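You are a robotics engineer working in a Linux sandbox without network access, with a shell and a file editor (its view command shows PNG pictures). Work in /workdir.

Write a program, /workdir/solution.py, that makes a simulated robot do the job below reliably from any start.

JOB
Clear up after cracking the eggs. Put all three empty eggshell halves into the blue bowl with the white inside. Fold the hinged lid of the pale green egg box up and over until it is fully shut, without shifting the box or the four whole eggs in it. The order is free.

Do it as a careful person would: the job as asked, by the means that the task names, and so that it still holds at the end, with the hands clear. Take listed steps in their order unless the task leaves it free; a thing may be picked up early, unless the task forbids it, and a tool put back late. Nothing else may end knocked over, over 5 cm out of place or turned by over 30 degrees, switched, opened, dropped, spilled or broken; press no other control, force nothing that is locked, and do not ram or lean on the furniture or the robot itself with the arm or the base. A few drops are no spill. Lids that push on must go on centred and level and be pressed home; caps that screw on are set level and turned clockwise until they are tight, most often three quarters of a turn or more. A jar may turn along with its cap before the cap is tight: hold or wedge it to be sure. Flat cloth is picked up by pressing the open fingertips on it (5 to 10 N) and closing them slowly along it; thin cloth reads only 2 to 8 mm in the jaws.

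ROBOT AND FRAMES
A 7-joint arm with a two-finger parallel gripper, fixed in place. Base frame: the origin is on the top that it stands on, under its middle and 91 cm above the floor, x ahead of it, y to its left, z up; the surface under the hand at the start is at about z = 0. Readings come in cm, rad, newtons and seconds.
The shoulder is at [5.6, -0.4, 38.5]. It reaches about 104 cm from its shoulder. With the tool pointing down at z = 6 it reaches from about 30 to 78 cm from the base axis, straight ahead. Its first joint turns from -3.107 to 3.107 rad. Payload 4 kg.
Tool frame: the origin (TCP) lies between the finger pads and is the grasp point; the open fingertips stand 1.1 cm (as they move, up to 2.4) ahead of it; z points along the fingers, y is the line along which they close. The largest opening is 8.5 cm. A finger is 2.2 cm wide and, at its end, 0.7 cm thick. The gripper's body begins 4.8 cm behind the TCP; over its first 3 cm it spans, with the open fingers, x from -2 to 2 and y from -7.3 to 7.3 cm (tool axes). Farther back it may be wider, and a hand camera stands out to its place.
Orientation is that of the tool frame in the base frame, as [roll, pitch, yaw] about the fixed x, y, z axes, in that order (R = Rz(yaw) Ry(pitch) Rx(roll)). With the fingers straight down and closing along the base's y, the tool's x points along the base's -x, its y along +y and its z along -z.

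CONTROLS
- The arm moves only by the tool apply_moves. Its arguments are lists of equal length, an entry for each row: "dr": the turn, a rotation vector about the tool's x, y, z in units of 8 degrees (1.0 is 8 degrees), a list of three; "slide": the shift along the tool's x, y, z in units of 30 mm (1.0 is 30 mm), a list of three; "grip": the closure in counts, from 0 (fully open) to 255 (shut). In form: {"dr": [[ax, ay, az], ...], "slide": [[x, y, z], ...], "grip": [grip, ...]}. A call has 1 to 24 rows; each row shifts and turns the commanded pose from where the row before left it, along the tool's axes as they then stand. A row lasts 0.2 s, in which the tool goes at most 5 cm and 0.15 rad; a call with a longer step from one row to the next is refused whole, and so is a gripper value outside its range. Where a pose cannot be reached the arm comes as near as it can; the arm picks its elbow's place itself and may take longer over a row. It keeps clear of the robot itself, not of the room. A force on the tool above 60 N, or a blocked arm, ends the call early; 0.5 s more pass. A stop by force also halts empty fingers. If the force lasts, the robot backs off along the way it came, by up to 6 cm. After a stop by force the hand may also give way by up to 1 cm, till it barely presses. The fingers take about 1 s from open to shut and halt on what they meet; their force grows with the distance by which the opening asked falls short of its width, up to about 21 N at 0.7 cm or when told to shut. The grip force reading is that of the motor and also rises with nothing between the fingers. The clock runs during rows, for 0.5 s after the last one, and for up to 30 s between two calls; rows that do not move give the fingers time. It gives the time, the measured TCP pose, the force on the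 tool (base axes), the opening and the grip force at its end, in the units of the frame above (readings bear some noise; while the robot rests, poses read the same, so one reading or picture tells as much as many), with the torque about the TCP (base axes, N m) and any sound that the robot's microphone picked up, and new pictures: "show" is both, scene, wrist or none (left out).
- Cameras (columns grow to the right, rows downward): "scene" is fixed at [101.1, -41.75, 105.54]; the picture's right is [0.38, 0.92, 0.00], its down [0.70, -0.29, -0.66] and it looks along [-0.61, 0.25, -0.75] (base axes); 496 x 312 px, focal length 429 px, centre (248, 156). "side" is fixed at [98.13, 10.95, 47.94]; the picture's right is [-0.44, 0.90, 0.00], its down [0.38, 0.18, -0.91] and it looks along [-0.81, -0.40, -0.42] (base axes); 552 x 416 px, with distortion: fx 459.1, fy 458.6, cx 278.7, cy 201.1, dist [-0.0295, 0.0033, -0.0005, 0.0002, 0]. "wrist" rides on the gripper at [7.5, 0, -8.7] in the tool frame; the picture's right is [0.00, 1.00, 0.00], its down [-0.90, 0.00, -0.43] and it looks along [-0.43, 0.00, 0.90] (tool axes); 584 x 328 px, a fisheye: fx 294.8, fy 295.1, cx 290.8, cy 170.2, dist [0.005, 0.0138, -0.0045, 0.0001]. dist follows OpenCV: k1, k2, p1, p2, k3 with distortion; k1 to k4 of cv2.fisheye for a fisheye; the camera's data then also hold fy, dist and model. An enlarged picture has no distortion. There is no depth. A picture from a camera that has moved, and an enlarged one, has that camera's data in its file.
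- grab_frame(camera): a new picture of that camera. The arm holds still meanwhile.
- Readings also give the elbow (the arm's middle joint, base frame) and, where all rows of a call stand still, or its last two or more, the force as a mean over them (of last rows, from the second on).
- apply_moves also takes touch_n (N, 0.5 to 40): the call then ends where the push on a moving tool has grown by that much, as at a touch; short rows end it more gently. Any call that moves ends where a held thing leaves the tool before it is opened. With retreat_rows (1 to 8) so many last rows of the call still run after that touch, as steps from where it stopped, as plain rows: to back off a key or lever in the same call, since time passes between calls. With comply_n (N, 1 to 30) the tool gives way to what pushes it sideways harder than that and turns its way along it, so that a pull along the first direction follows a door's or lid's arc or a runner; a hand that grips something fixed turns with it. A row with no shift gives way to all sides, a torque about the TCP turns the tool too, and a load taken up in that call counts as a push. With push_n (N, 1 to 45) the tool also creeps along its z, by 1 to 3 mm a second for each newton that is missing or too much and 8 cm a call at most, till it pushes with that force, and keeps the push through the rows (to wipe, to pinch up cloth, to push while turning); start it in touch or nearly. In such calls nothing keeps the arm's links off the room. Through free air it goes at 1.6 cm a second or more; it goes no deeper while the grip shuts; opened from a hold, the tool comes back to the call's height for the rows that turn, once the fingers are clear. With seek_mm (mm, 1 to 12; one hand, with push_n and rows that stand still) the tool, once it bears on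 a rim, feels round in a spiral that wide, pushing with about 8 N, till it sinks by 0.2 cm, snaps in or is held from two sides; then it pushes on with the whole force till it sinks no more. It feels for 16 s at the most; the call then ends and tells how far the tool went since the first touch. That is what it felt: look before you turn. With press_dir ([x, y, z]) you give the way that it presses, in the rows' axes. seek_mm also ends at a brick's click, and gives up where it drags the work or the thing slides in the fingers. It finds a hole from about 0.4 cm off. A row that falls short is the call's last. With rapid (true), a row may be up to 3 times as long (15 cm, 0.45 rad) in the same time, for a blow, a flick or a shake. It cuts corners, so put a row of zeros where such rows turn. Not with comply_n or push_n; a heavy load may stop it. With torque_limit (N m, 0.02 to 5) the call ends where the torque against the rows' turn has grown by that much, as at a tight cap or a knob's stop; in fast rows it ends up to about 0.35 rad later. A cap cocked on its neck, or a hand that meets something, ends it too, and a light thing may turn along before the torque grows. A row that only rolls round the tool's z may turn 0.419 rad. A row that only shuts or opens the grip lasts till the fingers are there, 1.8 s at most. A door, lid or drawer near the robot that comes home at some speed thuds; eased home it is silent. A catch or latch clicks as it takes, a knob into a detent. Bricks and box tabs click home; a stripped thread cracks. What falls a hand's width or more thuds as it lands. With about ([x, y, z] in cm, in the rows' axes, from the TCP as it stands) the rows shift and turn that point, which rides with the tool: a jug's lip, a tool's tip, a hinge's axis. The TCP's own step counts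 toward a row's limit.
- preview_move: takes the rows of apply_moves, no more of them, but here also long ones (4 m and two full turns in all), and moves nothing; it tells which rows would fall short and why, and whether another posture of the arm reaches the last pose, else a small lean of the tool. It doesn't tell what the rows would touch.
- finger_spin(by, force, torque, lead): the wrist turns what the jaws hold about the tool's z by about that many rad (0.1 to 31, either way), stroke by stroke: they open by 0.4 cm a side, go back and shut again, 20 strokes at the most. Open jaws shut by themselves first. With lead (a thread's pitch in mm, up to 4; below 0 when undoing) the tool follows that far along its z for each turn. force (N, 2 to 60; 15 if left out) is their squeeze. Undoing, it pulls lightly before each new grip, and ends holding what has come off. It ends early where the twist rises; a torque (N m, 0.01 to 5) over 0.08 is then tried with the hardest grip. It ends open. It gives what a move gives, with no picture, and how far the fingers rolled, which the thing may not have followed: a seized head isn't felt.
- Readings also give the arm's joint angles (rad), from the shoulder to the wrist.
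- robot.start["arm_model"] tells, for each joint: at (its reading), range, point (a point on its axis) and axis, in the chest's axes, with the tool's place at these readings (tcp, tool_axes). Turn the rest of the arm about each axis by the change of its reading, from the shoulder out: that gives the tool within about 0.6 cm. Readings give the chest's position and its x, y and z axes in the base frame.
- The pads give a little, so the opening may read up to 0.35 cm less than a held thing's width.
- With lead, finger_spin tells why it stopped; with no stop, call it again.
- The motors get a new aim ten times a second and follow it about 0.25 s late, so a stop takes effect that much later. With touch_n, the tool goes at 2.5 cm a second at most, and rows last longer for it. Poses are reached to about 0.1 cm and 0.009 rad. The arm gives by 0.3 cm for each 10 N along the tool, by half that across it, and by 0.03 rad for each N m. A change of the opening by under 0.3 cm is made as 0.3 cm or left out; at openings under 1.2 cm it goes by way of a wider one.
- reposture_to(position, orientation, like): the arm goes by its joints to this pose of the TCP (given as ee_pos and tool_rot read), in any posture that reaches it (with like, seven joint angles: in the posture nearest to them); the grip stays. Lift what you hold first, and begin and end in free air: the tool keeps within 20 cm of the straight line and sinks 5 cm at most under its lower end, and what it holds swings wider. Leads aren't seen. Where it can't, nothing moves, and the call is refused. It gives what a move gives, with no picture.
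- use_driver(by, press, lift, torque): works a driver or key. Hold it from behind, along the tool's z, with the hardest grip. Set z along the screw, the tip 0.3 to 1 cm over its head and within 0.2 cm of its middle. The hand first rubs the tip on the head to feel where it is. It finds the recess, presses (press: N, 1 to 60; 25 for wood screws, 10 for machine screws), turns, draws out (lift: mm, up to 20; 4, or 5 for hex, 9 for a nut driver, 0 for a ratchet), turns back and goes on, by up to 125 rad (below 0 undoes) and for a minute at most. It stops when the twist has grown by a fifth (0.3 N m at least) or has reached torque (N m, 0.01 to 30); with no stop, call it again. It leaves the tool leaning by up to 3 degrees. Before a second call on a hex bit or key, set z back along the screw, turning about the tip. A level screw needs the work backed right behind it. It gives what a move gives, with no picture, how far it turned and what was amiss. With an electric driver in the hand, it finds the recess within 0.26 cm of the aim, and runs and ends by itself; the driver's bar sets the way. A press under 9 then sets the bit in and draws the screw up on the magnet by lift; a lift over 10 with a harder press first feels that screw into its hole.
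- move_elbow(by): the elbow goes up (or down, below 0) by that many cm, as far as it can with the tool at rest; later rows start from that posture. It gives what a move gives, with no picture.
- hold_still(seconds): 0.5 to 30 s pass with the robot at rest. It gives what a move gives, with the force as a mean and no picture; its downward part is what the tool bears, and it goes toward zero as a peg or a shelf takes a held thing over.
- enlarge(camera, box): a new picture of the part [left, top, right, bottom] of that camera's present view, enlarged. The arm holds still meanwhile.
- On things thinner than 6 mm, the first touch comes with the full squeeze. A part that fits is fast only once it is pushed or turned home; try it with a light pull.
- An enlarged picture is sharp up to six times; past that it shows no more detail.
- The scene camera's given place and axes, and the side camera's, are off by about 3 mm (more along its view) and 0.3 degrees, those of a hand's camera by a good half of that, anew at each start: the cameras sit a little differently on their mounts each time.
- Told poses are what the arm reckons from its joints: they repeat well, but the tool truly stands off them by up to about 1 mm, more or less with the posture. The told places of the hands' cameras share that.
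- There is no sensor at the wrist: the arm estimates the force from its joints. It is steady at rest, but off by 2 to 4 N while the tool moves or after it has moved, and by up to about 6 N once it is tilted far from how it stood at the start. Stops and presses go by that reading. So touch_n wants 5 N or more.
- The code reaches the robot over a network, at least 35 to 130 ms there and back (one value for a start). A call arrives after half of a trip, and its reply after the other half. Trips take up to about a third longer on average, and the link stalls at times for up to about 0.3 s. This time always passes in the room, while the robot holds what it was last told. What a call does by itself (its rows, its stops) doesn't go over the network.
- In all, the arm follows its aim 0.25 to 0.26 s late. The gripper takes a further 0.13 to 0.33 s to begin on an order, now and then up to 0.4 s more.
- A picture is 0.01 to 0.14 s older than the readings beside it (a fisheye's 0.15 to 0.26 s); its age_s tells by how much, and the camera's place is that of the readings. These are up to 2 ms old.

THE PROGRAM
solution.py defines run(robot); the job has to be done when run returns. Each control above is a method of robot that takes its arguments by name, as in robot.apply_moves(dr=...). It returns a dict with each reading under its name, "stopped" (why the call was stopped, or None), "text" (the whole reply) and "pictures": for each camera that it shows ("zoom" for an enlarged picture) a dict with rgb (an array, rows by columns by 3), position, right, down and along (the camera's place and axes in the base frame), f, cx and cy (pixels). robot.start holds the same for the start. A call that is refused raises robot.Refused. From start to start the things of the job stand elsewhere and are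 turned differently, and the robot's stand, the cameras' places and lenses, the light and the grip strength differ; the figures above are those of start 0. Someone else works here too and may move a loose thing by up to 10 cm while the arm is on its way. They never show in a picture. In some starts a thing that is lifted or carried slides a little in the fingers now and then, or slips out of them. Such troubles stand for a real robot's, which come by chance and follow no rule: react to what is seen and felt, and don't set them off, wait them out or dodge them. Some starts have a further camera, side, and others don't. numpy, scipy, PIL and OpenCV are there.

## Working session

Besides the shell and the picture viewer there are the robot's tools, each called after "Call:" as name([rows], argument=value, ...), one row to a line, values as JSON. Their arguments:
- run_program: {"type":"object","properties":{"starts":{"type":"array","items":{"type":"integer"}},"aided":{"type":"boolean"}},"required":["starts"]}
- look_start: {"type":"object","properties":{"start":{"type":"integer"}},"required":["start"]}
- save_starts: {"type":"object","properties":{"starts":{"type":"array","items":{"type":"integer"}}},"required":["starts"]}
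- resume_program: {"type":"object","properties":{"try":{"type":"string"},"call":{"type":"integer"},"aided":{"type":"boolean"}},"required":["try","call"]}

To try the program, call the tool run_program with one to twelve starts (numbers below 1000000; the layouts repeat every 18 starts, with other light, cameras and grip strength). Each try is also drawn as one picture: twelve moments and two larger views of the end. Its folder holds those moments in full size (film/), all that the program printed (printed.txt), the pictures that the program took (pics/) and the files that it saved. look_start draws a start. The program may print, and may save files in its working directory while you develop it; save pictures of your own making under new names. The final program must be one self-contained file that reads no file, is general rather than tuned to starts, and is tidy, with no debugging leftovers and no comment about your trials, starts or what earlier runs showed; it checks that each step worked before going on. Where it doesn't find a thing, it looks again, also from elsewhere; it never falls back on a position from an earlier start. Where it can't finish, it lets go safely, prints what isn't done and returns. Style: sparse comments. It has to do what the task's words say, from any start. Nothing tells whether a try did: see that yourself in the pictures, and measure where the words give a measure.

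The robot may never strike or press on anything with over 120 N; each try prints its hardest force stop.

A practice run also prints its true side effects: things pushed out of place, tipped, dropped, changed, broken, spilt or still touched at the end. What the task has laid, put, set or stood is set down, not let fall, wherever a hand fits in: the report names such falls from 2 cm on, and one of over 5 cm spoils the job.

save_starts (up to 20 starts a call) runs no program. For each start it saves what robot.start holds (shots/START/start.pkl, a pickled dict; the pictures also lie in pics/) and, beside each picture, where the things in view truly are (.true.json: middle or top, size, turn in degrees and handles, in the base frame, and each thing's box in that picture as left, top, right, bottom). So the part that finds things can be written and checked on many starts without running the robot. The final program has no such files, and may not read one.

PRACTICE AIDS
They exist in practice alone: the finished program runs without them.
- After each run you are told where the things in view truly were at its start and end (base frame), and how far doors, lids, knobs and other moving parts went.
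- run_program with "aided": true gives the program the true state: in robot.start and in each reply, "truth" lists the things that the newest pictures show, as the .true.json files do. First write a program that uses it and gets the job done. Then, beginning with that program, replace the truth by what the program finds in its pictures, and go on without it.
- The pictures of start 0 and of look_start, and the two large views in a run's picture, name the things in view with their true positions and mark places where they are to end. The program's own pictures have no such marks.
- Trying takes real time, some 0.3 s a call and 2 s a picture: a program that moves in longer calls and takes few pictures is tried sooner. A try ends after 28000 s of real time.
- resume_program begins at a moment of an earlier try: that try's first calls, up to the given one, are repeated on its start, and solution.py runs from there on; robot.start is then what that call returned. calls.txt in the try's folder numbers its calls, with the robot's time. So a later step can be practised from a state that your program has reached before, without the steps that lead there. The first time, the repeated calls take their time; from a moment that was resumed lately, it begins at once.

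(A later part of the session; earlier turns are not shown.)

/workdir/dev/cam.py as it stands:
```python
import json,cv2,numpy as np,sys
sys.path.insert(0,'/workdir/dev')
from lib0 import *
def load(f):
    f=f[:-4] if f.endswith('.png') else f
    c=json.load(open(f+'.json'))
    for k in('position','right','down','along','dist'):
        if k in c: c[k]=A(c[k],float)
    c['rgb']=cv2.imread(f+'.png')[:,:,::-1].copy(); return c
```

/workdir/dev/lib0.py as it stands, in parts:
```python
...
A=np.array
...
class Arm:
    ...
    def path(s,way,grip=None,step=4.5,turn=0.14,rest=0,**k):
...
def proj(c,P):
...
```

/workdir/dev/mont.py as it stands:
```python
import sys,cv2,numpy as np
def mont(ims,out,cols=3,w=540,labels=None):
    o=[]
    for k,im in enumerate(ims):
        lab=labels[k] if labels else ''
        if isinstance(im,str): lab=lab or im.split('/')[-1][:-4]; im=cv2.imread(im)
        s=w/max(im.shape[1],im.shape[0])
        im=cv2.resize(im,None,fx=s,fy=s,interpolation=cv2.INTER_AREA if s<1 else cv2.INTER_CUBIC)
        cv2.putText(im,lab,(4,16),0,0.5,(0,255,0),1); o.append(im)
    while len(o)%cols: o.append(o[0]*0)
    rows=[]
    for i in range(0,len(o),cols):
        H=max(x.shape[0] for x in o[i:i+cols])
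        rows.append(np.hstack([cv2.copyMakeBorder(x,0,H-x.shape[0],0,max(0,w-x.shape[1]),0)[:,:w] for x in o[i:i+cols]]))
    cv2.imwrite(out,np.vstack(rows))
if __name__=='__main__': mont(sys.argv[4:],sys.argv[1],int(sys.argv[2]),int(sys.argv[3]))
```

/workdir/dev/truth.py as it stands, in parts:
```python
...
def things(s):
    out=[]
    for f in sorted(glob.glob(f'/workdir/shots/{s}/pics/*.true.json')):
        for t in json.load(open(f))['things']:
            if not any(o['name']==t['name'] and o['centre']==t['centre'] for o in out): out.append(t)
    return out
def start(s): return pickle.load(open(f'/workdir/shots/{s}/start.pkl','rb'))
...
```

Call:
run_program(starts=[0,1,7,9,15,35])

```text
start 0: the program ran to its end; ended at 17 s after 22 calls; force stops 0; side effects: none; picture: runs/005_start0/film.png
truly, at the start (base frame, cm): egg shell middle [53.5, -2.9, 3.7], turned 89.0 degrees; egg bowl middle [21.1, -23.4, 3.4], turned 89.0 degrees; egg shell middle [17.5, -12.2, 1.3], turned 98.0 degrees; egg shell middle [34.7, -11.6, 1.4], turned -18.0 degrees; egg box lid middle [39.9, -24.0, 4.1], turned to 150.0 degrees (shut 0.0, open 150.0); cane syrup bottle flip lid middle [20.5, -42.0, 17.1], turned to -0.0 degrees (shut 0.0, open 150.0); measuring jug middle [34.0, -45.0, 7.3], turned 20.0 degrees; cane syrup bottle middle [20.5, -42.0, 8.3], turned -100.0 degrees; egg middle [48.5, -29.1, 3.2], turned 144.0 degrees; egg middle [48.5, -24.0, 3.1], turned -95.0 degrees; dial middle [52.0, -42.0, 4.8], turned to 0.0 degrees (shut 0.0, open 355.0); egg middle [53.5, -29.0, 3.1], turned 85.0 degrees; kitchen roll middle [24.0, -59.0, 11.5], turned 180.0 degrees; egg middle [53.5, -24.0, 3.2], turned -155.0 degrees; egg box middle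 [51.0, -24.0, 1.7], turned 90.0 degrees; kitchen timer middle [52.0, -42.0, 1.7], turned -150.0 degrees
truly, at the end (base frame, cm): egg shell middle [53.5, -2.9, 3.7], turned 89.0 degrees; egg bowl middle [21.1, -23.4, 3.4], turned 89.0 degrees; egg shell middle [17.5, -12.2, 1.3], turned 98.0 degrees; egg shell middle [34.7, -11.6, 1.4], turned -18.0 degrees; egg box lid middle [39.9, -24.0, 4.1], turned to 150.0 degrees (shut 0.0, open 150.0); waffle iron lid middle [55.0, 21.5, 19.5], turned to 122.0 degrees (shut 0.0, open 122.0); dishcloth middle [49.8, 10.1, 2.8], its own corners [[57.8, 17.1, 2.5], [42.8, 17.8, 2.5], [42.4, 17.2, 3.1], [57.5, 16.9, 3.1]], 53% lying open; batter ladle middle [20.3, 23.5, 3.0], turned -90.0 degrees; paper towel middle [32.9, 23.3, 0.0], its own corners [[38.5, 38.2, 0.0], [23.6, 36.2, 0.0], [27.3, 8.5, 0.0], [42.2, 10.5, 0.0]], 100% lying open; cutting board middle [51.5, 3.8, 1.1], turned 178.0 degrees
truly, parts that move: egg box lid turns from 0 (shut) to 150 (open) degrees: 150 at the start, 150 to 150 on the way, 150 at the end; cane syrup bottle flip lid turns from 0 (shut) to 150 (open) degrees: -0 at the start, -0 to -0 on the way, -0 at the end; dial turns from 0 (shut) to 355 (open) degrees: 0 at the start, 0 to 0 on the way, 0 at the end; waffle iron lid turns from 0 (shut) to 122 (open) degrees: 122 at the start, 122 to 122 on the way, 122 at the end
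q0 [-0.791, 0.293, 0.052, 1.632, -0.016, 1.216, -2.295]
t 1.3 at [34.24, -30.73, 38.01] err [-0.03 -0.03  0.01] 0.0 F [1.2, 0.9, 2.3] w 8.53 0.0 q [-0.789, 0.284, 0.054, 1.607, -0.016, 1.25, -2.295]
t 6.5 at [6.03, -30.92, 38.02] err [0.03 0.08 0.02] 0.19 F [0.0, 0.9, 1.5] w 8.53 0.0 q [-1.869, -0.26, -0.218, 2.253, -0.129, 0.712, 0.155]
t 7.5 at [6.03, -30.88, 37.97] err [ 0.03 -0.    0.02] 0.35 F [-1.4, -0.3, 1.5] w 8.53 0.0 q [-1.866, -0.264, -0.208, 2.258, -0.14, 0.707, 0.164]
elbow [8.71, 10.8, 79.1]
t 9.7 at [20.46, -27.19, 37.92] err [-0.04  0.07 -0.03] 0.2 F [-0.8, -0.8, 2.1] w 8.53 0.0 q [-1.824, -0.305, -0.518, 2.25, -0.347, 0.752, 0.417]
elbow [8.6, 12.69, 78.5]
t 11.7 at [31.57, -17.26, 37.97] err [-0.03  0.01  0.02] 0.34 F [-1.3, 0.4, 2.3] w 8.53 0.1 q [-1.73, -0.394, -0.721, 2.244, -0.578, 0.86, 0.716]
elbow [8.0, 16.5, 77.2]
t 13.7 at [36.74, -3.19, 37.95] err [0.03 0.04 0.  ] 0.12 F [-0.1, 1.4, 1.6] w 8.53 0.0 q [-1.471, -0.494, -0.803, 2.241, -0.714, 0.974, 0.888]
elbow [3.29, 20.22, 75.29]
t 16.6 at [34.56, 11.51, 37.96] err [-0.07 -0.06  0.01] 0.18 F [1.5, 1.7, 1.4] w 8.53 0.0 q [-1.478, -0.82, -0.775, 2.244, -0.96, 1.435, 1.319]
elbow [2.41, 30.89, 66.9]

start 1: the program ran to its end; ended at 15 s after 22 calls; force stops 0; side effects: none; picture: runs/005_start1/film.png
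truly, at the start (base frame, cm): egg shell middle [46.3, -9.3, 3.7], turned 160.0 degrees; egg bowl middle [22.0, -32.0, 3.4], turned 180.0 degrees; egg shell middle [20.9, -16.3, 1.3], turned -81.0 degrees; egg shell middle [23.0, -8.4, 1.4], turned -8.0 degrees; egg box lid middle [39.8, -29.0, 4.1], turned to 150.0 degrees (shut 0.0, open 150.0); cane syrup bottle flip lid middle [20.4, -47.0, 17.1], turned to -0.0 degrees (shut 0.0, open 150.0); cane syrup bottle middle [20.5, -47.0, 8.3], turned -100.0 degrees; kitchen roll middle [24.0, -64.0, 11.5], turned 180.0 degrees; measuring jug middle [34.0, -50.0, 7.3], turned 20.0 degrees
truly, at the end (base frame, cm): egg shell middle [46.3, -9.3, 3.7], turned 160.0 degrees; egg bowl middle [22.0, -32.0, 3.4], turned 180.0 degrees; egg shell middle [20.9, -16.3, 1.3], turned -81.0 degrees; egg shell middle [23.0, -8.4, 1.4], turned -8.0 degrees; egg box lid middle [39.8, -29.0, 4.1], turned to 150.0 degrees (shut 0.0, open 150.0); waffle iron lid middle [55.0, 16.5, 19.5], turned to 122.0 degrees (shut 0.0, open 122.0); paper towel middle [32.9, 18.3, 0.0], its own corners [[38.5, 33.2, 0.0], [23.7, 31.2, 0.0], [27.3, 3.5, 0.0], [42.2, 5.5, 0.0]], 100% lying open; batter ladle middle [20.3, 18.5, 3.0], turned -90.0 degrees; dishcloth middle [49.8, 5.1, 2.8], its own corners [[57.8, 12.1, 2.5], [42.8, 12.8, 2.5], [42.4, 12.2, 3.1], [57.5, 11.9, 3.1]], 53% lying open; cutting board middle [51.5, -1.2, 1.1], turned 178.0 degrees
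truly, parts that move: egg box lid turns from 0 (shut) to 150 (open) degrees: 150 at the start, 150 to 150 on the way, 150 at the end; cane syrup bottle flip lid turns from 0 (shut) to 150 (open) degrees: -0 at the start, -0 to -0 on the way, -0 at the end; waffle iron lid turns from 0 (shut) to 122 (open) degrees: 122 at the start, 122 to 122 on the way, 122 at the end
q0 [-1.463, 0.506, 0.087, 1.525, -0.047, 1.112, -1.583]
t 1.0 at [8.69, -48.55, 38.06] err [0.03 0.05 0.06] 0.06 F [-1.8, 0.1, -0.9] w 8.53 0.1 q [-1.447, 0.442, 0.112, 1.37, -0.049, 1.33, -1.583]
t 5.2 at [5.96, -31.05, 37.9] err [-0.04 -0.05 -0.1 ] 0.2 F [-0.2, -0.4, 1.2] w 8.53 0.1 q [-1.861, -0.255, -0.201, 2.253, -0.138, 0.707, 0.169]
t 6.2 at [5.98, -30.89, 37.96] err [-0.02 -0.01  0.01] 0.36 F [-0.2, -1.2, 1.4] w 8.53 0.1 q [-1.862, -0.257, -0.211, 2.251, -0.126, 0.716, 0.154]
elbow [8.6, 10.51, 79.09]
t 8.3 at [20.51, -27.16, 37.94] err [ 0.01  0.1  -0.01] 0.34 F [-2.9, -0.6, 2.6] w 8.53 0.1 q [-1.845, -0.311, -0.525, 2.253, -0.367, 0.754, 0.442]
elbow [9.0, 12.89, 78.39]
t 10.3 at [31.65, -17.34, 37.96] err [ 0.05 -0.07  0.01] 0.14 F [-1.1, 0.1, 0.9] w 8.53 0.1 q [-1.756, -0.401, -0.738, 2.243, -0.59, 0.866, 0.724]
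elbow [8.41, 16.71, 76.99]
t 12.2 at [36.68, -3.2, 37.92] err [-0.03  0.03 -0.03] 0.24 F [-1.0, 0.5, 0.2] w 8.53 0.1 q [-1.513, -0.518, -0.812, 2.243, -0.74, 1.002, 0.923]
elbow [4.09, 21.19, 74.8]
t 14.8 at [34.56, 11.58, 37.96] err [-0.07  0.01  0.01] 0.35 F [-1.2, -0.6, 0.1] w 8.53 0.1 q [-1.48, -0.817, -0.782, 2.239, -0.955, 1.436, 1.312]
elbow [2.49, 30.79, 67.01]

start 7: the program ran to its end; ended at 14 s after 22 calls; force stops 0; side effects: none; picture: runs/005_start7/film.png
truly, at the start (base frame, cm): egg shell middle [34.1, -44.9, 3.7], turned 49.0 degrees; egg bowl middle [0.0, -33.4, 3.4], turned -42.0 degrees; egg shell middle [5.3, -22.7, 1.3], turned -41.0 degrees; egg shell middle [18.1, -25.9, 1.4], turned 70.0 degrees; egg box lid middle [11.2, -45.2, 4.1], turned to 150.0 degrees (shut 0.0, open 150.0); cane syrup bottle flip lid middle [-15.2, -44.2, 17.1], turned to -0.0 degrees (shut 0.0, open 150.0); measuring jug middle [-7.8, -55.9, 7.3], turned -25.0 degrees; cane syrup bottle middle [-15.2, -44.2, 8.3], turned -145.0 degrees; kitchen roll middle [-24.7, -58.7, 11.5], turned 135.0 degrees; dial middle [7.1, -66.5, 4.8], turned to 0.0 degrees (shut 0.0, open 355.0); egg middle [13.7, -54.8, 3.2], turned 99.0 degrees; lid middle [-7.8, -77.1, 9.5], turned 145.0 degrees; egg middle [17.3, -51.3, 3.1], turned -140.0 degrees; kitchen timer middle [7.1, -66.5, 1.7], turned 165.0 degrees; egg middle [17.3, -58.3, 3.1], turned 40.0 degrees; egg box middle [19.1, -53.0, 1.7], turned 45.0 degrees
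truly, at the end (base frame, cm): egg shell middle [34.1, -44.9, 3.7], turned 49.0 degrees; egg bowl middle [0.0, -33.4, 3.4], turned -42.0 degrees; egg shell middle [5.3, -22.7, 1.3], turned -41.0 degrees; egg shell middle [18.1, -25.9, 1.4], turned 70.0 degrees; egg box lid middle [11.2, -45.2, 4.1], turned to 150.0 degrees (shut 0.0, open 150.0); batter ladle middle [31.0, 2.3, 3.0], turned -135.0 degrees; batter bowl middle [51.8, 14.4, 4.5], turned 135.0 degrees; paper towel middle [39.8, -6.8, 0.0], its own corners [[54.2, -0.2, 0.0], [42.3, 8.9, 0.0], [25.3, -13.3, 0.0], [37.2, -22.4, 0.0]], 100% lying open; waffle iron lid middle [54.1, -23.7, 19.5], turned to 122.0 degrees (shut 0.0, open 122.0)
truly, parts that move: egg box lid turns from 0 (shut) to 150 (open) degrees: 150 at the start, 150 to 150 on the way, 150 at the end; cane syrup bottle flip lid turns from 0 (shut) to 150 (open) degrees: -0 at the start, -0 to -0 on the way, -0 at the end; dial turns from 0 (shut) to 355 (open) degrees: 0 at the start, 0 to 0 on the way, 0 at the end; waffle iron lid turns from 0 (shut) to 122 (open) degrees: 122 at the start, 122 to 122 on the way, 122 at the end
q0 [-1.765, 0.497, 0.063, 1.443, -0.031, 1.201, -1.312]
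t 0.9 at [-5.28, -48.12, 38.07] err [0.05 0.   0.07] 0.06 F [0.1, 1.7, 0.0] w 8.51 0.0 q [-1.754, 0.461, 0.079, 1.339, -0.035, 1.342, -1.311]
t 5.1 at [5.97, -30.99, 37.96] err [-0.03  0.01 -0.04] 0.36 F [-1.5, 0.0, 0.8] w 8.51 0.0 q [-1.887, -0.258, -0.232, 2.251, -0.133, 0.71, 0.161]
t 6.1 at [5.98, -30.85, 38.01] err [-0.02  0.03  0.06] 0.41 F [-2.5, 2.0, 1.6] w 8.51 0.0 q [-1.878, -0.262, -0.209, 2.255, -0.152, 0.714, 0.183]
elbow [8.78, 10.71, 79.08]
t 7.8 at [20.5, -27.2, 37.9] err [ 0.    0.06 -0.05] 0.17 F [-1.7, 0.3, 0.5] w 8.51 0.1 q [-1.808, -0.302, -0.504, 2.253, -0.346, 0.747, 0.415]
elbow [8.41, 12.6, 78.6]
t 9.5 at [31.63, -17.21, 37.96] err [0.03 0.06 0.01] 0.26 F [-2.2, 1.6, 1.0] w 8.51 0.0 q [-1.714, -0.389, -0.721, 2.243, -0.564, 0.852, 0.684]
elbow [7.59, 16.33, 77.2]
t 11.2 at [36.65, -3.28, 37.92] err [-0.06 -0.05 -0.03] 0.28 F [-1.7, 2.9, -1.6] w 8.51 0.1 q [-1.45, -0.483, -0.792, 2.244, -0.703, 0.958, 0.885]
elbow [2.89, 19.73, 75.49]
t 13.6 at [34.64, 11.49, 38.06] err [ 0.01 -0.08  0.11] 0.37 F [0.0, 1.8, -1.5] w 8.51 0.1 q [-1.485, -0.815, -0.782, 2.236, -0.956, 1.44, 1.314]
elbow [2.61, 30.82, 67.01]

start 9: the program ran to its end; ended at 15 s after 22 calls; force stops 0; side effects: none; picture: runs/005_start9/film.png
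truly, at the start (base frame, cm): egg shell middle [48.9, -7.7, 3.7], turned -43.0 degrees; egg bowl middle [13.1, -23.6, 3.4], turned 115.0 degrees; egg shell middle [29.7, -17.4, 1.3], turned -82.0 degrees; egg shell middle [26.4, -24.6, 1.4], turned -2.0 degrees; egg box lid middle [34.8, -29.0, 4.1], turned to 150.0 degrees (shut 0.0, open 150.0); cane syrup bottle flip lid middle [15.4, -47.0, 17.1], turned to -0.0 degrees (shut 0.0, open 150.0); measuring jug middle [29.0, -50.0, 7.3], turned 20.0 degrees; cane syrup bottle middle [15.5, -47.0, 8.3], turned -100.0 degrees; kitchen roll middle [19.0, -64.0, 11.5], turned 180.0 degrees; dial middle [47.0, -47.0, 4.8], turned to 0.0 degrees (shut 0.0, open 355.0); egg middle [43.5, -34.1, 3.2], turned 144.0 degrees; egg middle [43.5, -29.0, 3.1], turned -95.0 degrees; kitchen timer middle [47.0, -47.0, 1.7], turned -150.0 degrees; egg middle [48.4, -34.1, 3.1], turned 85.0 degrees; lid middle [44.0, -65.0, 9.5], turned -170.0 degrees; egg box middle [46.0, -29.0, 1.7], turned 90.0 degrees
truly, at the end (base frame, cm): egg shell middle [48.9, -7.7, 3.7], turned -43.0 degrees; egg bowl middle [13.1, -23.6, 3.4], turned 115.0 degrees; egg shell middle [29.7, -17.4, 1.3], turned -82.0 degrees; egg shell middle [26.4, -24.6, 1.4], turned -2.0 degrees; egg box lid middle [34.8, -29.0, 4.1], turned to 150.0 degrees (shut 0.0, open 150.0); waffle iron lid middle [50.0, 16.5, 19.5], turned to 122.0 degrees (shut 0.0, open 122.0); dishcloth middle [44.8, 5.1, 2.8], its own corners [[52.8, 12.1, 2.5], [37.8, 12.8, 2.5], [37.4, 12.2, 3.1], [52.5, 11.9, 3.1]], 53% lying open; paper towel middle [27.9, 18.3, 0.0], its own corners [[33.5, 33.2, 0.0], [18.7, 31.2, 0.0], [22.3, 3.5, 0.0], [37.2, 5.5, 0.0]], 100% lying open;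 cutting board middle [46.5, -1.2, 1.1], turned 178.0 degrees; batter ladle middle [15.3, 18.5, 3.0], turned -90.0 degrees
truly, parts that move: egg box lid turns from 0 (shut) to 150 (open) degrees: 150 at the start, 150 to 150 on the way, 150 at the end; cane syrup bottle flip lid turns from 0 (shut) to 150 (open) degrees: -0 at the start, -0 to -0 on the way, -0 at the end; dial turns from 0 (shut) to 355 (open) degrees: 0 at the start, 0 to 0 on the way, 0 at the end; waffle iron lid turns from 0 (shut) to 122 (open) degrees: 122 at the start, 122 to 122 on the way, 122 at the end
q0 [-1.042, 0.504, 0.042, 1.583, -0.023, 1.054, -2.053]
t 1.2 at [29.01, -41.76, 38.04] err [0.02 0.05 0.04] 0.17 F [-1.0, 0.6, 1.5] w 8.53 0.1 q [-1.025, 0.419, 0.068, 1.407, -0.028, 1.314, -2.047]
t 5.9 at [6.01, -31.02, 37.99] err [ 0.01 -0.02 -0.01] 0.32 F [2.1, 1.7, -0.3] w 8.53 0.1 q [-1.902, -0.257, -0.243, 2.248, -0.141, 0.714, 0.171]
t 6.9 at [5.97, -30.95, 38.01] err [-0.03 -0.07  0.06] 0.34 F [1.7, 1.8, 1.0] w 8.53 0.1 q [-1.899, -0.264, -0.232, 2.257, -0.15, 0.707, 0.182]
elbow [9.09, 10.71, 79.11]
t 8.8 at [20.5, -27.21, 37.95] err [0.   0.05 0.  ] 0.28 F [-1.1, 2.0, 0.7] w 8.53 0.0 q [-1.826, -0.3, -0.518, 2.244, -0.347, 0.759, 0.417]
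elbow [8.59, 12.49, 78.6]
t 10.6 at [31.55, -17.14, 37.93] err [-0.05  0.13 -0.02] 0.37 F [0.5, 2.1, 2.4] w 8.53 0.1 q [-1.728, -0.398, -0.721, 2.246, -0.579, 0.86, 0.716]
elbow [7.9, 16.59, 77.11]
t 12.4 at [36.75, -3.34, 38.03] err [ 0.04 -0.11  0.08] 0.3 F [-0.1, 1.1, 0.6] w 8.53 0.1 q [-1.468, -0.49, -0.801, 2.239, -0.709, 0.972, 0.89]
elbow [3.18, 20.08, 75.4]
t 15.0 at [34.66, 11.54, 37.95] err [ 0.03 -0.03  0.  ] 0.19 F [-1.0, 0.8, 1.7] w 8.53 0.1 q [-1.494, -0.824, -0.778, 2.243, -0.965, 1.447, 1.325]
elbow [2.9, 31.0, 66.7]

start 15: the program ran to its end; ended at 17 s after 22 calls; force stops 0; side effects: none; picture: runs/005_start15/film.png
truly, at the start (base frame, cm): egg shell middle [48.3, -8.8, 3.7], turned 93.0 degrees; egg bowl middle [17.0, -32.0, 3.4], turned 180.0 degrees; egg shell middle [13.7, -10.9, 1.3], turned 109.0 degrees; egg shell middle [30.2, -18.4, 1.4], turned 138.0 degrees; egg box lid middle [34.8, -29.0, 4.1], turned to 150.0 degrees (shut 0.0, open 150.0); egg middle [43.5, -29.0, 3.1], turned -95.0 degrees; egg middle [48.5, -29.0, 3.2], turned -155.0 degrees; egg box middle [46.0, -29.0, 1.7], turned 90.0 degrees; egg middle [43.5, -34.1, 3.2], turned 144.0 degrees; waffle iron lid middle [50.0, 16.5, 19.5], turned to 122.0 degrees (shut 0.0, open 122.0); egg middle [48.4, -34.1, 3.1], turned 85.0 degrees; cutting board middle [46.5, -1.2, 1.1], turned 178.0 degrees; dishcloth middle [44.8, 5.1, 2.8], its own corners [[52.8, 12.1, 2.5], [37.8, 12.8, 2.5], [37.4, 12.2, 3.1], [52.5, 11.9, 3.1]], 53% lying open; waffle iron plug middle [71.5, -19.7, 6.2], turned 180.0 degrees
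truly, at the end (base frame, cm): egg shell middle [48.3, -8.8, 3.7], turned 93.0 degrees; egg bowl middle [17.0, -32.0, 3.4], turned 180.0 degrees; egg shell middle [13.7, -10.9, 1.3], turned 109.0 degrees; egg shell middle [30.2, -18.4, 1.4], turned 138.0 degrees; egg box lid middle [34.8, -29.0, 4.1], turned to 150.0 degrees (shut 0.0, open 150.0); cane syrup bottle flip lid middle [15.4, -47.0, 17.1], turned to -0.0 degrees (shut 0.0, open 150.0); cane syrup bottle middle [15.5, -47.0, 8.3], turned -100.0 degrees; measuring jug middle [29.0, -50.0, 7.3], turned 20.0 degrees; kitchen roll middle [19.0, -64.0, 11.5], turned 180.0 degrees
truly, parts that move: egg box lid turns from 0 (shut) to 150 (open) degrees: 150 at the start, 150 to 150 on the way, 150 at the end; waffle iron lid turns from 0 (shut) to 122 (open) degrees: 122 at the start, 122 to 122 on the way, 122 at the end; cane syrup bottle flip lid turns from 0 (shut) to 150 (open) degrees: -0 at the start, -0 to -0 on the way, -0 at the end
q0 [0.012, 0.272, 0.592, 1.656, -0.157, 1.26, -2.531]
t 7.6 at [34.78, 11.7, 38.01] err [0.04 0.09 0.01] 0.18 F [0.1, -0.6, -1.5] w 8.51 0.1 q [0.66, -0.269, 0.209, 2.264, 0.12, 0.707, -0.134]
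t 8.6 at [34.6, 11.56, 37.92] err [-0.03 -0.01 -0.03] 0.12 F [1.3, 0.2, -0.8] w 8.51 0.0 q [0.656, -0.271, 0.202, 2.267, 0.127, 0.709, -0.143]
elbow [-2.5, -7.19, 79.1]
t 10.5 at [36.72, -3.33, 38.03] err [ 0.01 -0.1   0.08] 0.12 F [-0.4, 2.1, -1.4] w 8.51 0.0 q [0.38, -0.293, 0.356, 2.269, 0.23, 0.724, -0.262]
elbow [-4.89, -4.99, 78.8]
t 12.5 at [31.43, -17.22, 37.89] err [-0.17  0.05 -0.06] 0.21 F [0.1, 0.5, -1.6] w 8.51 0.0 q [0.131, -0.333, 0.508, 2.278, 0.367, 0.756, -0.424]
elbow [-7.31, -2.4, 78.39]
t 14.5 at [20.57, -27.2, 37.98] err [0.07 0.06 0.03] 0.09 F [0.3, 0.3, -1.3] w 8.51 0.0 q [-0.127, -0.382, 0.642, 2.278, 0.497, 0.805, -0.581]
elbow [-9.29, 1.31, 77.7]
t 16.4 at [5.98, -30.89, 37.86] err [-0.02 -0.01 -0.09] 0.36 F [-1.1, 0.5, -0.7] w 8.51 0.0 q [-0.384, -0.468, 0.754, 2.285, 0.648, 0.883, -0.764]
elbow [-11.51, 6.31, 76.21]

start 35: the program ran to its end; ended at 15 s after 22 calls; force stops 0; side effects: none; picture: runs/005_start35/film.png
truly, at the start (base frame, cm): egg shell middle [46.1, -2.2, 3.7], turned -125.0 degrees; egg bowl middle [16.6, -23.1, 3.4], turned -24.0 degrees; egg shell middle [36.5, -13.3, 1.3], turned 64.0 degrees; egg shell middle [32.7, -0.9, 1.4], turned 19.0 degrees; egg box lid middle [39.8, -24.0, 4.1], turned to 150.0 degrees (shut 0.0, open 150.0); waffle iron lid middle [55.0, 21.5, 19.5], turned to 122.0 degrees (shut 0.0, open 122.0); dishcloth middle [49.8, 10.1, 2.8], its own corners [[57.8, 17.1, 2.5], [42.8, 17.8, 2.5], [42.4, 17.2, 3.1], [57.5, 16.9, 3.1]], 53% lying open; cutting board middle [51.5, 3.8, 1.1], turned 178.0 degrees; waffle iron middle [55.0, 44.5, 4.7], turned 180.0 degrees; paper towel middle [32.9, 23.3, 0.0], its own corners [[38.5, 38.2, 0.0], [23.7, 36.2, 0.0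], [27.3, 8.5, 0.0], [42.2, 10.5, 0.0]], 100% lying open; waffle iron cord middle [69.3, 7.4, 0.5]; batter ladle middle [20.3, 23.5, 3.0], turned -90.0 degrees
truly, at the end (base frame, cm): egg shell middle [46.1, -2.2, 3.7], turned -125.0 degrees; egg bowl middle [16.6, -23.1, 3.4], turned -24.0 degrees; egg shell middle [36.5, -13.3, 1.3], turned 64.0 degrees; egg shell middle [32.7, -0.9, 1.4], turned 19.0 degrees; egg box lid middle [39.8, -24.0, 4.1], turned to 150.0 degrees (shut 0.0, open 150.0); cane syrup bottle flip lid middle [20.4, -42.0, 17.1], turned to -0.0 degrees (shut 0.0, open 150.0); cane syrup bottle middle [20.5, -42.0, 8.3], turned -100.0 degrees; kitchen roll middle [24.0, -59.0, 11.5], turned 180.0 degrees; measuring jug middle [34.0, -45.0, 7.3], turned 20.0 degrees
truly, parts that move: egg box lid turns from 0 (shut) to 150 (open) degrees: 150 at the start, 150 to 150 on the way, 150 at the end; waffle iron lid turns from 0 (shut) to 122 (open) degrees: 122 at the start, 122 to 122 on the way, 122 at the end; cane syrup bottle flip lid turns from 0 (shut) to 150 (open) degrees: -0 at the start, -0 to -0 on the way, -0 at the end
q0 [-0.01, 0.574, -0.696, 1.436, 0.375, 1.262, 2.423]
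t 0.8 at [50.82, 19.38, 38.09] err [0.03 0.02 0.09] 0.17 F [-1.8, 0.5, -1.3] w 8.53 0.0 q [-0.012, 0.541, -0.712, 1.346, 0.351, 1.375, 2.447]
t 6.1 at [34.7, 11.58, 37.9] err [-0.04 -0.03 -0.1 ] 0.15 F [-1.4, 0.2, 2.7] w 8.53 0.0 q [-0.291, -0.288, -0.476, 2.248, -0.311, 0.742, 0.37]
t 7.1 at [34.71, 11.6, 37.91] err [ 0.08  0.03 -0.04] 0.14 F [-1.4, 0.3, 2.7] w 8.53 0.1 q [-0.291, -0.288, -0.476, 2.246, -0.309, 0.742, 0.374]
elbow [-5.91, 2.89, 78.79]
t 8.9 at [36.65, -3.23, 37.99] err [-0.06 -0.    0.04] 0.21 F [-2.2, 0.1, 0.8] w 8.53 0.1 q [-0.223, -0.257, -0.079, 2.255, -0.059, 0.712, 0.077]
elbow [-4.6, 1.89, 79.2]
t 10.7 at [31.61, -17.29, 38.0] err [ 0.01 -0.02  0.05] 0.21 F [0.3, 2.0, -0.2] w 8.53 0.1 q [-0.234, -0.281, 0.265, 2.271, 0.169, 0.709, -0.192]
elbow [-5.3, 2.1, 79.0]
t 12.6 at [20.47, -27.27, 37.81] err [-0.03 -0.01 -0.14] 0.25 F [-0.8, 4.1, -0.4] w 8.53 0.0 q [-0.262, -0.347, 0.578, 2.278, 0.41, 0.766, -0.473]
elbow [-7.72, 3.0, 78.2]
t 14.8 at [6.05, -30.84, 37.97] err [0.05 0.04 0.02] 0.29 F [-1.1, 1.7, -0.5] w 8.53 0.1 q [-0.386, -0.464, 0.745, 2.279, 0.646, 0.892, -0.77]
elbow [-11.3, 6.29, 76.31]
```

```bash
cd /workdir
ls runs/005_start0/pics | grep png | tr '\n' ' '; python3 dev/mont.py dev/v.png 3 600 runs/005_start0/pics/0[01]*[1-9]_wrist.png runs/005_start15/pics/01*_wrist.png $(ls runs/005_start0/pics/*zoom.png | sed -n 4,9p)
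```

```text
000_scene.png 000_side.png 000_wrist.png 004_wrist.png 005_zoom.png 006_zoom.png 007_zoom.png 008_wrist.png 009_zoom.png 010_zoom.png 011_zoom.png 012_wrist.png 014_zoom.png 015_zoom.png 016_zoom.png 017_wrist.png 018_zoom.png 019_zoom.png 020_zoom.png 021_wrist.png 022_zoom.png 023_zoom.png 025_zoom.png 
```

View /workdir/dev/v.png

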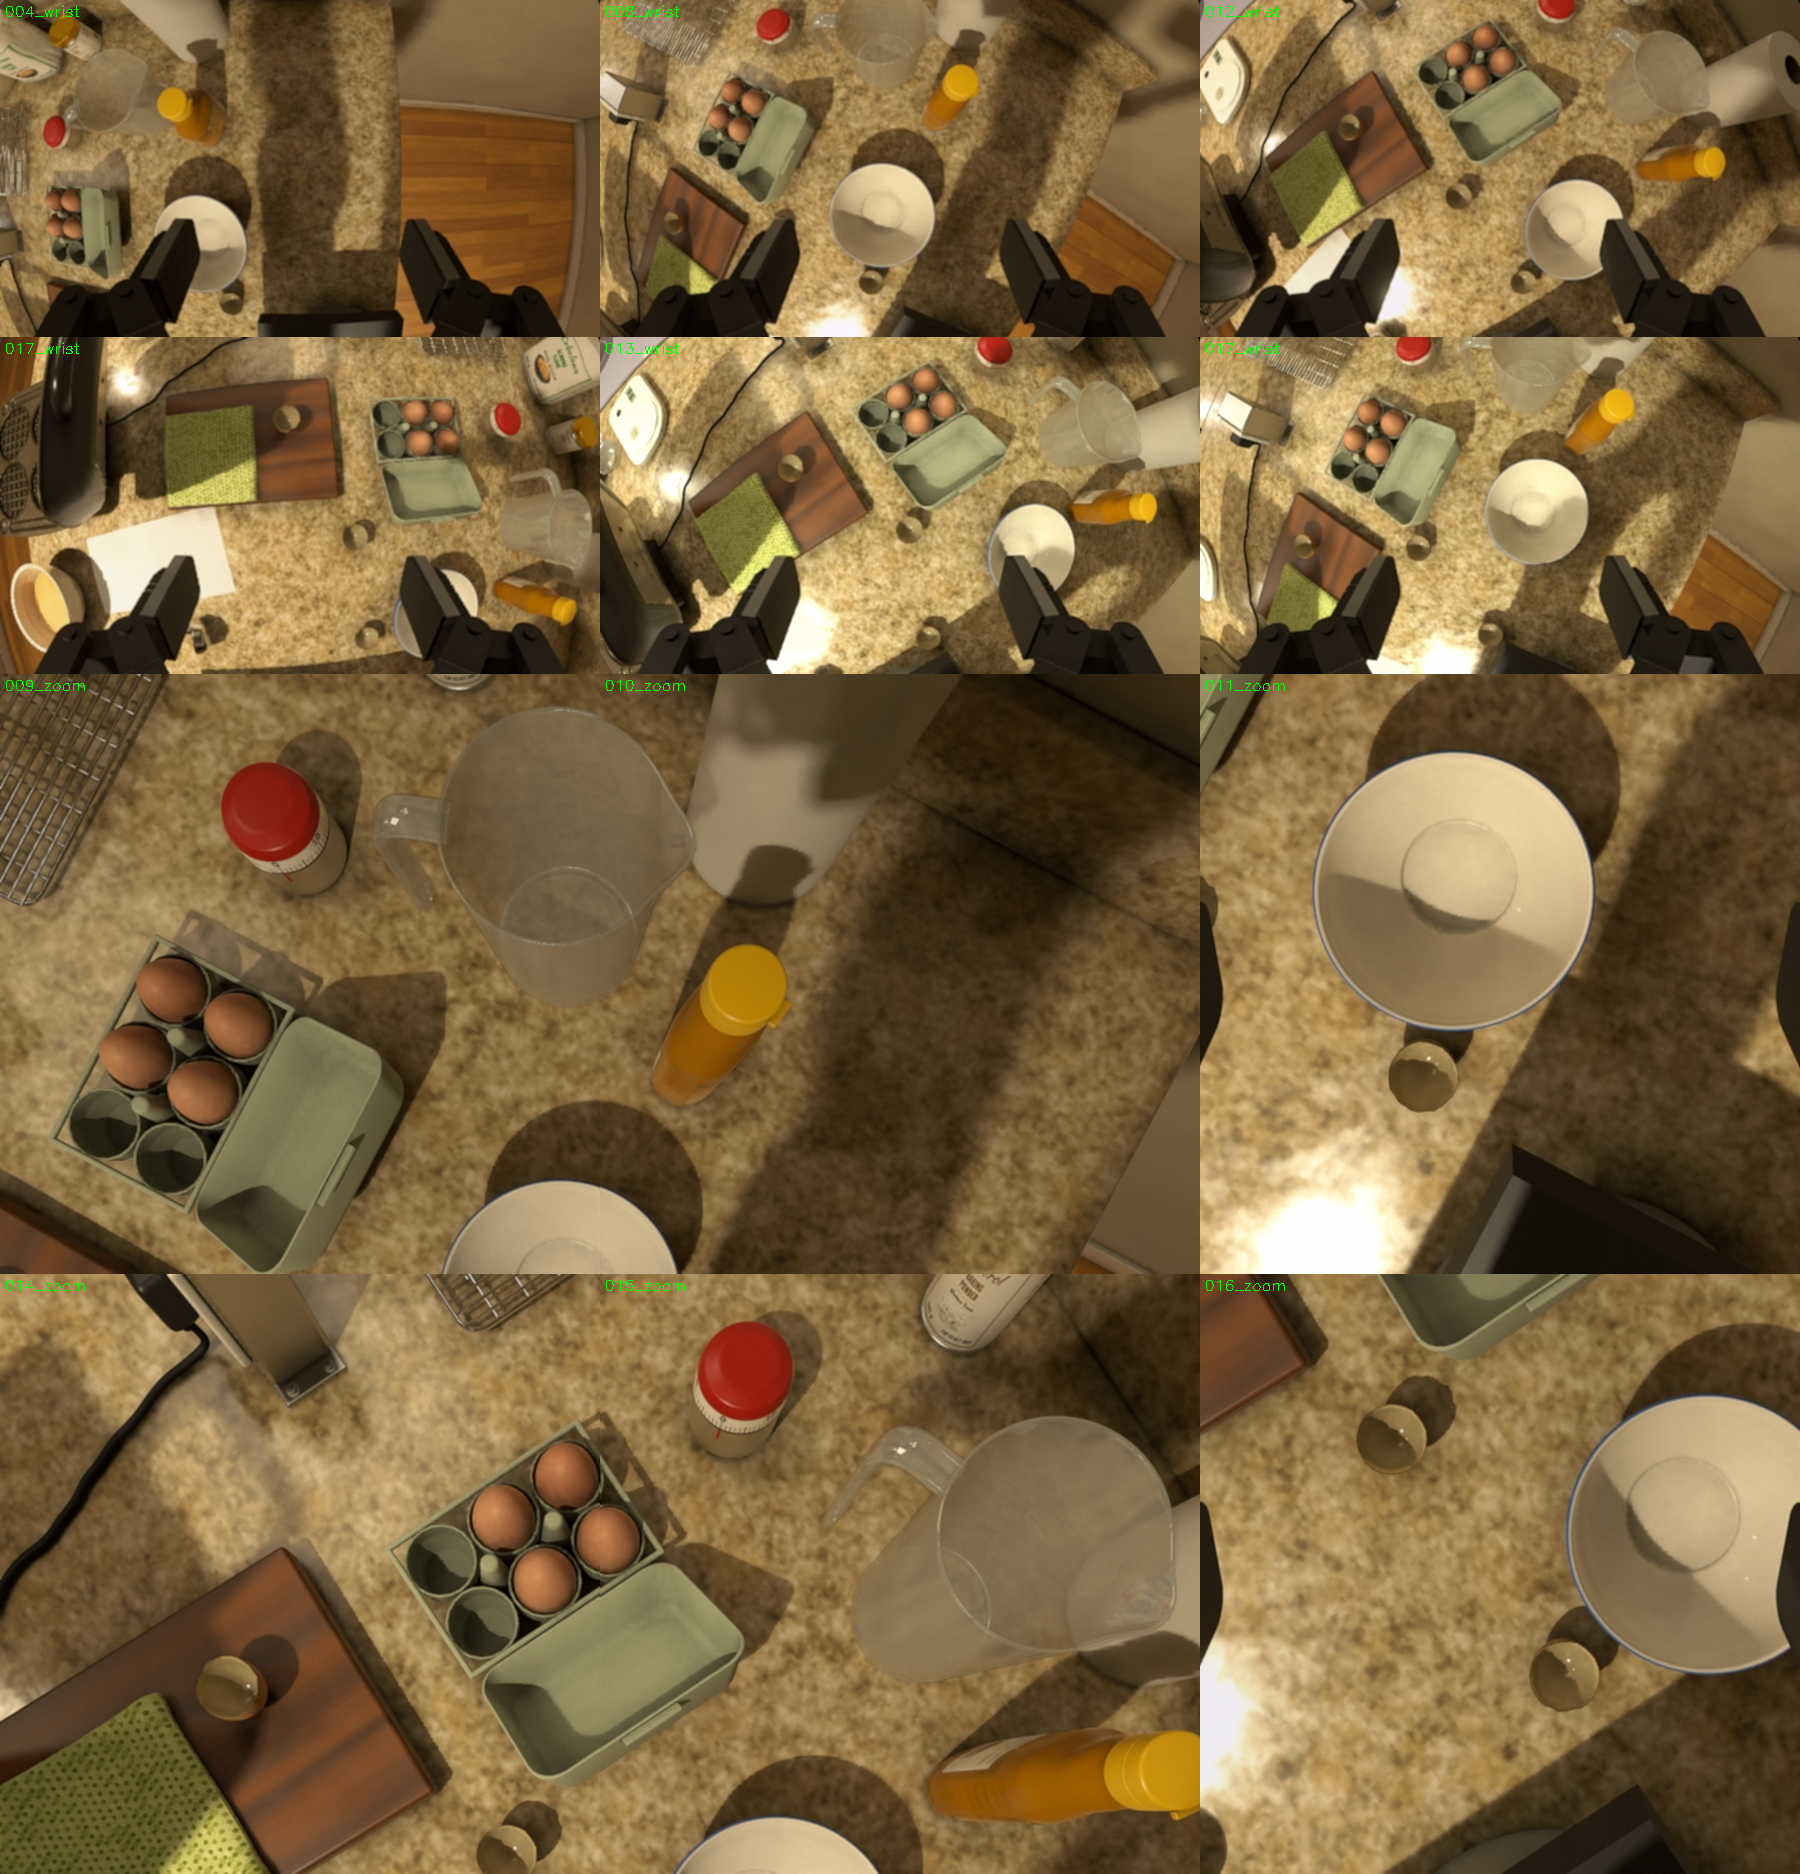

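```bash
cd /workdir; cat > dev/p1.py <<'E'
import sys,glob,time; sys.path.insert(0,'/workdir/dev')
from cam import *; from mont import mont; import truth
def views(run):
    fs=sorted(glob.glob(f'/workdir/runs/{run}/pics/*.png'))[3:]
    V=[]
    for f in fs:
        c=load(f)
        if 'wrist' in f: V.append([c])
        else: V[-1].append(c)
    return V
RES=0.1; X0,Y0,NX,NY=-25,-70,950,1000
gx,gy=np.meshgrid(X0+RES*np.arange(NX),Y0+RES*np.arange(NY))
def rect(view,z):
    P=np.stack([gx,gy,np.full_like(gx,z)],-1).astype(np.float32)
    out=np.zeros((NY,NX,3),np.float32); ok=np.zeros((NY,NX),bool)
    for c in view:
        uv=(proj(c,P)-0.5).astype(np.float32); H,W=c['rgb'].shape[:2]
        m=(uv[...,0]>1)&(uv[...,0]<W-2)&(uv[...,1]>1)&(uv[...,1]<H-2)&((P-c['position'])@c['along']>1)
        im=cv2.remap(cv2.GaussianBlur(np.log(c['rgb'].astype(np.float32)+8),(0,0),0.6),uv,None,cv2.INTER_LINEAR)
        out[m]=im[m]; ok|=m
    return out,ok
def field(L,k=0.03):
    a=cv2.Sobel(L,-1,1,0)/8; b=cv2.Sobel(L,-1,0,1)/8
    re=(a*a-b*b).mean(-1); im=(2*a*b).mean(-1); m=np.hypot(re,im)+k*k
    return re/m,im/m
def ring(F,r,w=0.08):
    n=int(r/RES)+4; y,x=np.mgrid[-n:n+1,-n:n+1]*RES; d=np.hypot(x,y)+1e-6
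    k=np.exp(-0.5*((d-r)/w)**2); k/=k.sum()
    return cv2.filter2D(F[0],-1,(k*(x*x-y*y)/d/d).astype(np.float32))+cv2.filter2D(F[1],-1,(k*2*x*y/d/d).astype(np.float32))
def peaks(S,n,r):
    S=S.copy(); out=[]
    for i in range(n):
        j=np.unravel_index(S.argmax(),S.shape); out.append((gx[j],gy[j],S[j],j)); cv2.circle(S,(int(j[1]),int(j[0])),int(r/RES),-9,-1)
    return out
if __name__=='__main__':
  for s in (0,1,7,9,15,35):
    t=time.time(); V=views(f'005_start{s}'); T=truth.things(s)
    sh=[t['centre'] for t in T if t['name']=='egg shell']; bw=[t['centre'] for t in T if t['name']=='egg bowl'][0]
    zs=(2.4,3.6,4.8); SS=[]
    for z in zs:
        S=np.sort([cv2.dilate(ring(field(rect(v,z)[0]),2.0),np.ones((3,3))) for v in V],0); SS.append(S[-3:].mean(0))
    SS=A(SS); o=[]
    for x,y,sc,j in peaks(SS.max(0),12,3):
        d=min(np.hypot(x-a[0],y-a[1]) for a in sh); egg=min([np.hypot(x-t['centre'][0],y-t['centre'][1]) for t in T if t['name']=='egg box lid'])<17 and d>1
        if not egg: o.append(f'{"*" if d<1 else ""}({x:.0f},{y:.0f},{zs[SS[:,j[0],j[1]].argmax()]}){sc:.2f}')
    S=np.sort([cv2.dilate(ring(field(rect(v,6.7)[0]),7.4,0.12),np.ones((3,3))) for v in V],0)[-3:].mean(0)
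    print(s,' '.join(o[:7]),'| bowl',[(round(x-bw[0],1),round(y-bw[1],1),round(float(sc),2)) for x,y,sc,j in peaks(S,2,4)][0:2],round(time.time()-t))
E
python3 dev/p1.py | sed 's/np.float64//g'
```

```text
0 *(18,-12,3.6)0.79 *(54,-3,4.8)0.69 *(34,-12,3.6)0.48 (53,-42,4.8)0.43 (22,-54,3.6)0.38 (21,-40,2.4)0.35 | bowl [((-0.2), (0.0), 0.76), ((27.6), (33.3), 0.23)] 9
1 *(47,-10,4.8)0.76 *(23,-9,2.4)0.73 *(21,-16,2.4)0.72 (21,-46,2.4)0.40 (54,-48,4.8)0.38 (58,18,2.4)0.34 | bowl [((-0.1), (-0.5), 0.79), ((21.8), (2.8), 0.22)] 9
7 *(34,-45,4.8)0.72 *(18,-26,2.4)0.64 *(5,-23,2.4)0.51 (56,-6,4.8)0.40 (8,-66,4.8)0.40 (25,-3,2.4)0.37 | bowl [((0.1), (0.1), 0.6), ((52.0), (47.7), 0.52)] 8
9 *(49,-8,4.8)0.81 *(30,-17,2.4)0.65 *(26,-25,3.6)0.59 (49,-47,4.8)0.37 (42,-1,2.4)0.34 (47,-50,2.4)0.34 | bowl [((0.0), (0.0), 0.77), ((13.1), (-34.3), 0.25)] 9
15 *(14,-11,2.4)0.82 *(49,-9,4.8)0.76 *(30,-19,3.6)0.65 (48,-48,4.8)0.38 (16,-46,2.4)0.36 (41,-1,3.6)0.36 | bowl [((0.0), (-0.3), 0.8), ((9.1), (-26.3), 0.23)] 8
35 *(33,-1,2.4)0.75 *(47,-2,4.8)0.73 *(37,-14,2.4)0.58 (54,-43,4.8)0.42 (22,-55,4.8)0.38 (21,-40,2.4)0.34 | bowl [((0.1), (-0.3), 0.74), ((32.5), (33.0), 0.23)] 9
```

```bash
cd /workdir; cat > dev/p2.py <<'E'
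from p1 import *
def band(L):
    g=cv2.resize(L.mean(-1),None,fx=0.5,fy=0.5,interpolation=cv2.INTER_AREA)
    return np.clip(cv2.GaussianBlur(g,(0,0),0.9)-cv2.GaussianBlur(g,(0,0),2.5),-0.08,0.08)
out=[]
for s in (0,7,15):
    V=views(f'005_start{s}')
    G=[]
    Rr=[rect(v[:1],0) for v in V]
    B=[band(L) for L,ok in Rr]; sm=lambda x:cv2.GaussianBlur(x,(0,0),4)
    var=[sm(b*b) for b in B]
    for i in range(5):
        best=np.max([2*sm(B[i]*B[j])/(var[i]+var[j]+2*0.006**2) for j in range(5) if j!=i],0)
        G.append(best)
    vis=np.exp(cv2.resize(Rr[2][0],None,fx=.5,fy=.5))[:,:,::-1].clip(0,255).astype(np.uint8).copy()
    vis[G[2]>0.62,0]=200
    out.append(vis[::-1])
    xs,ys,zs=np.arange(X0,X0+NX*RES,.5),np.arange(Y0,Y0+NY*RES,.5),np.arange(0.5,36)
    Z,Y,X=np.meshgrid(zs,ys,xs,indexing='ij'); free=np.zeros(Z.shape,bool)
    for v,g in zip(V,G):
        m=cv2.morphologyEx((g>0.62).astype(np.uint8),cv2.MORPH_OPEN,np.ones((9,9)))
        m=cv2.erode(cv2.morphologyEx(m,cv2.MORPH_CLOSE,np.ones((9,9))),np.ones((5,5)))
        c=v[0]['position']; k=c[2]/(c[2]-Z)
        i=((c[0]+(X-c[0])*k-X0)/RES/2).astype(int); j=((c[1]+(Y-c[1])*k-Y0)/RES/2).astype(int)
        ok=(i>=0)&(j>=0)&(i<m.shape[1])&(j<m.shape[0])
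        free|=ok&(m[j.clip(0,m.shape[0]-1),i.clip(0,m.shape[1]-1)]>0)
    Hm=((~free)*Z).max(0)
    out.append(cv2.resize(cv2.applyColorMap((Hm*7).astype(np.uint8),cv2.COLORMAP_JET),None,fx=2.5,fy=2.5,interpolation=0)[::-1])
mont([np.ascontiguousarray(o) for o in out[::2]+out[1::2]],'/workdir/dev/v.png',3,500)
E
cd dev; python3 p2.py
```

```text
(no output)
```

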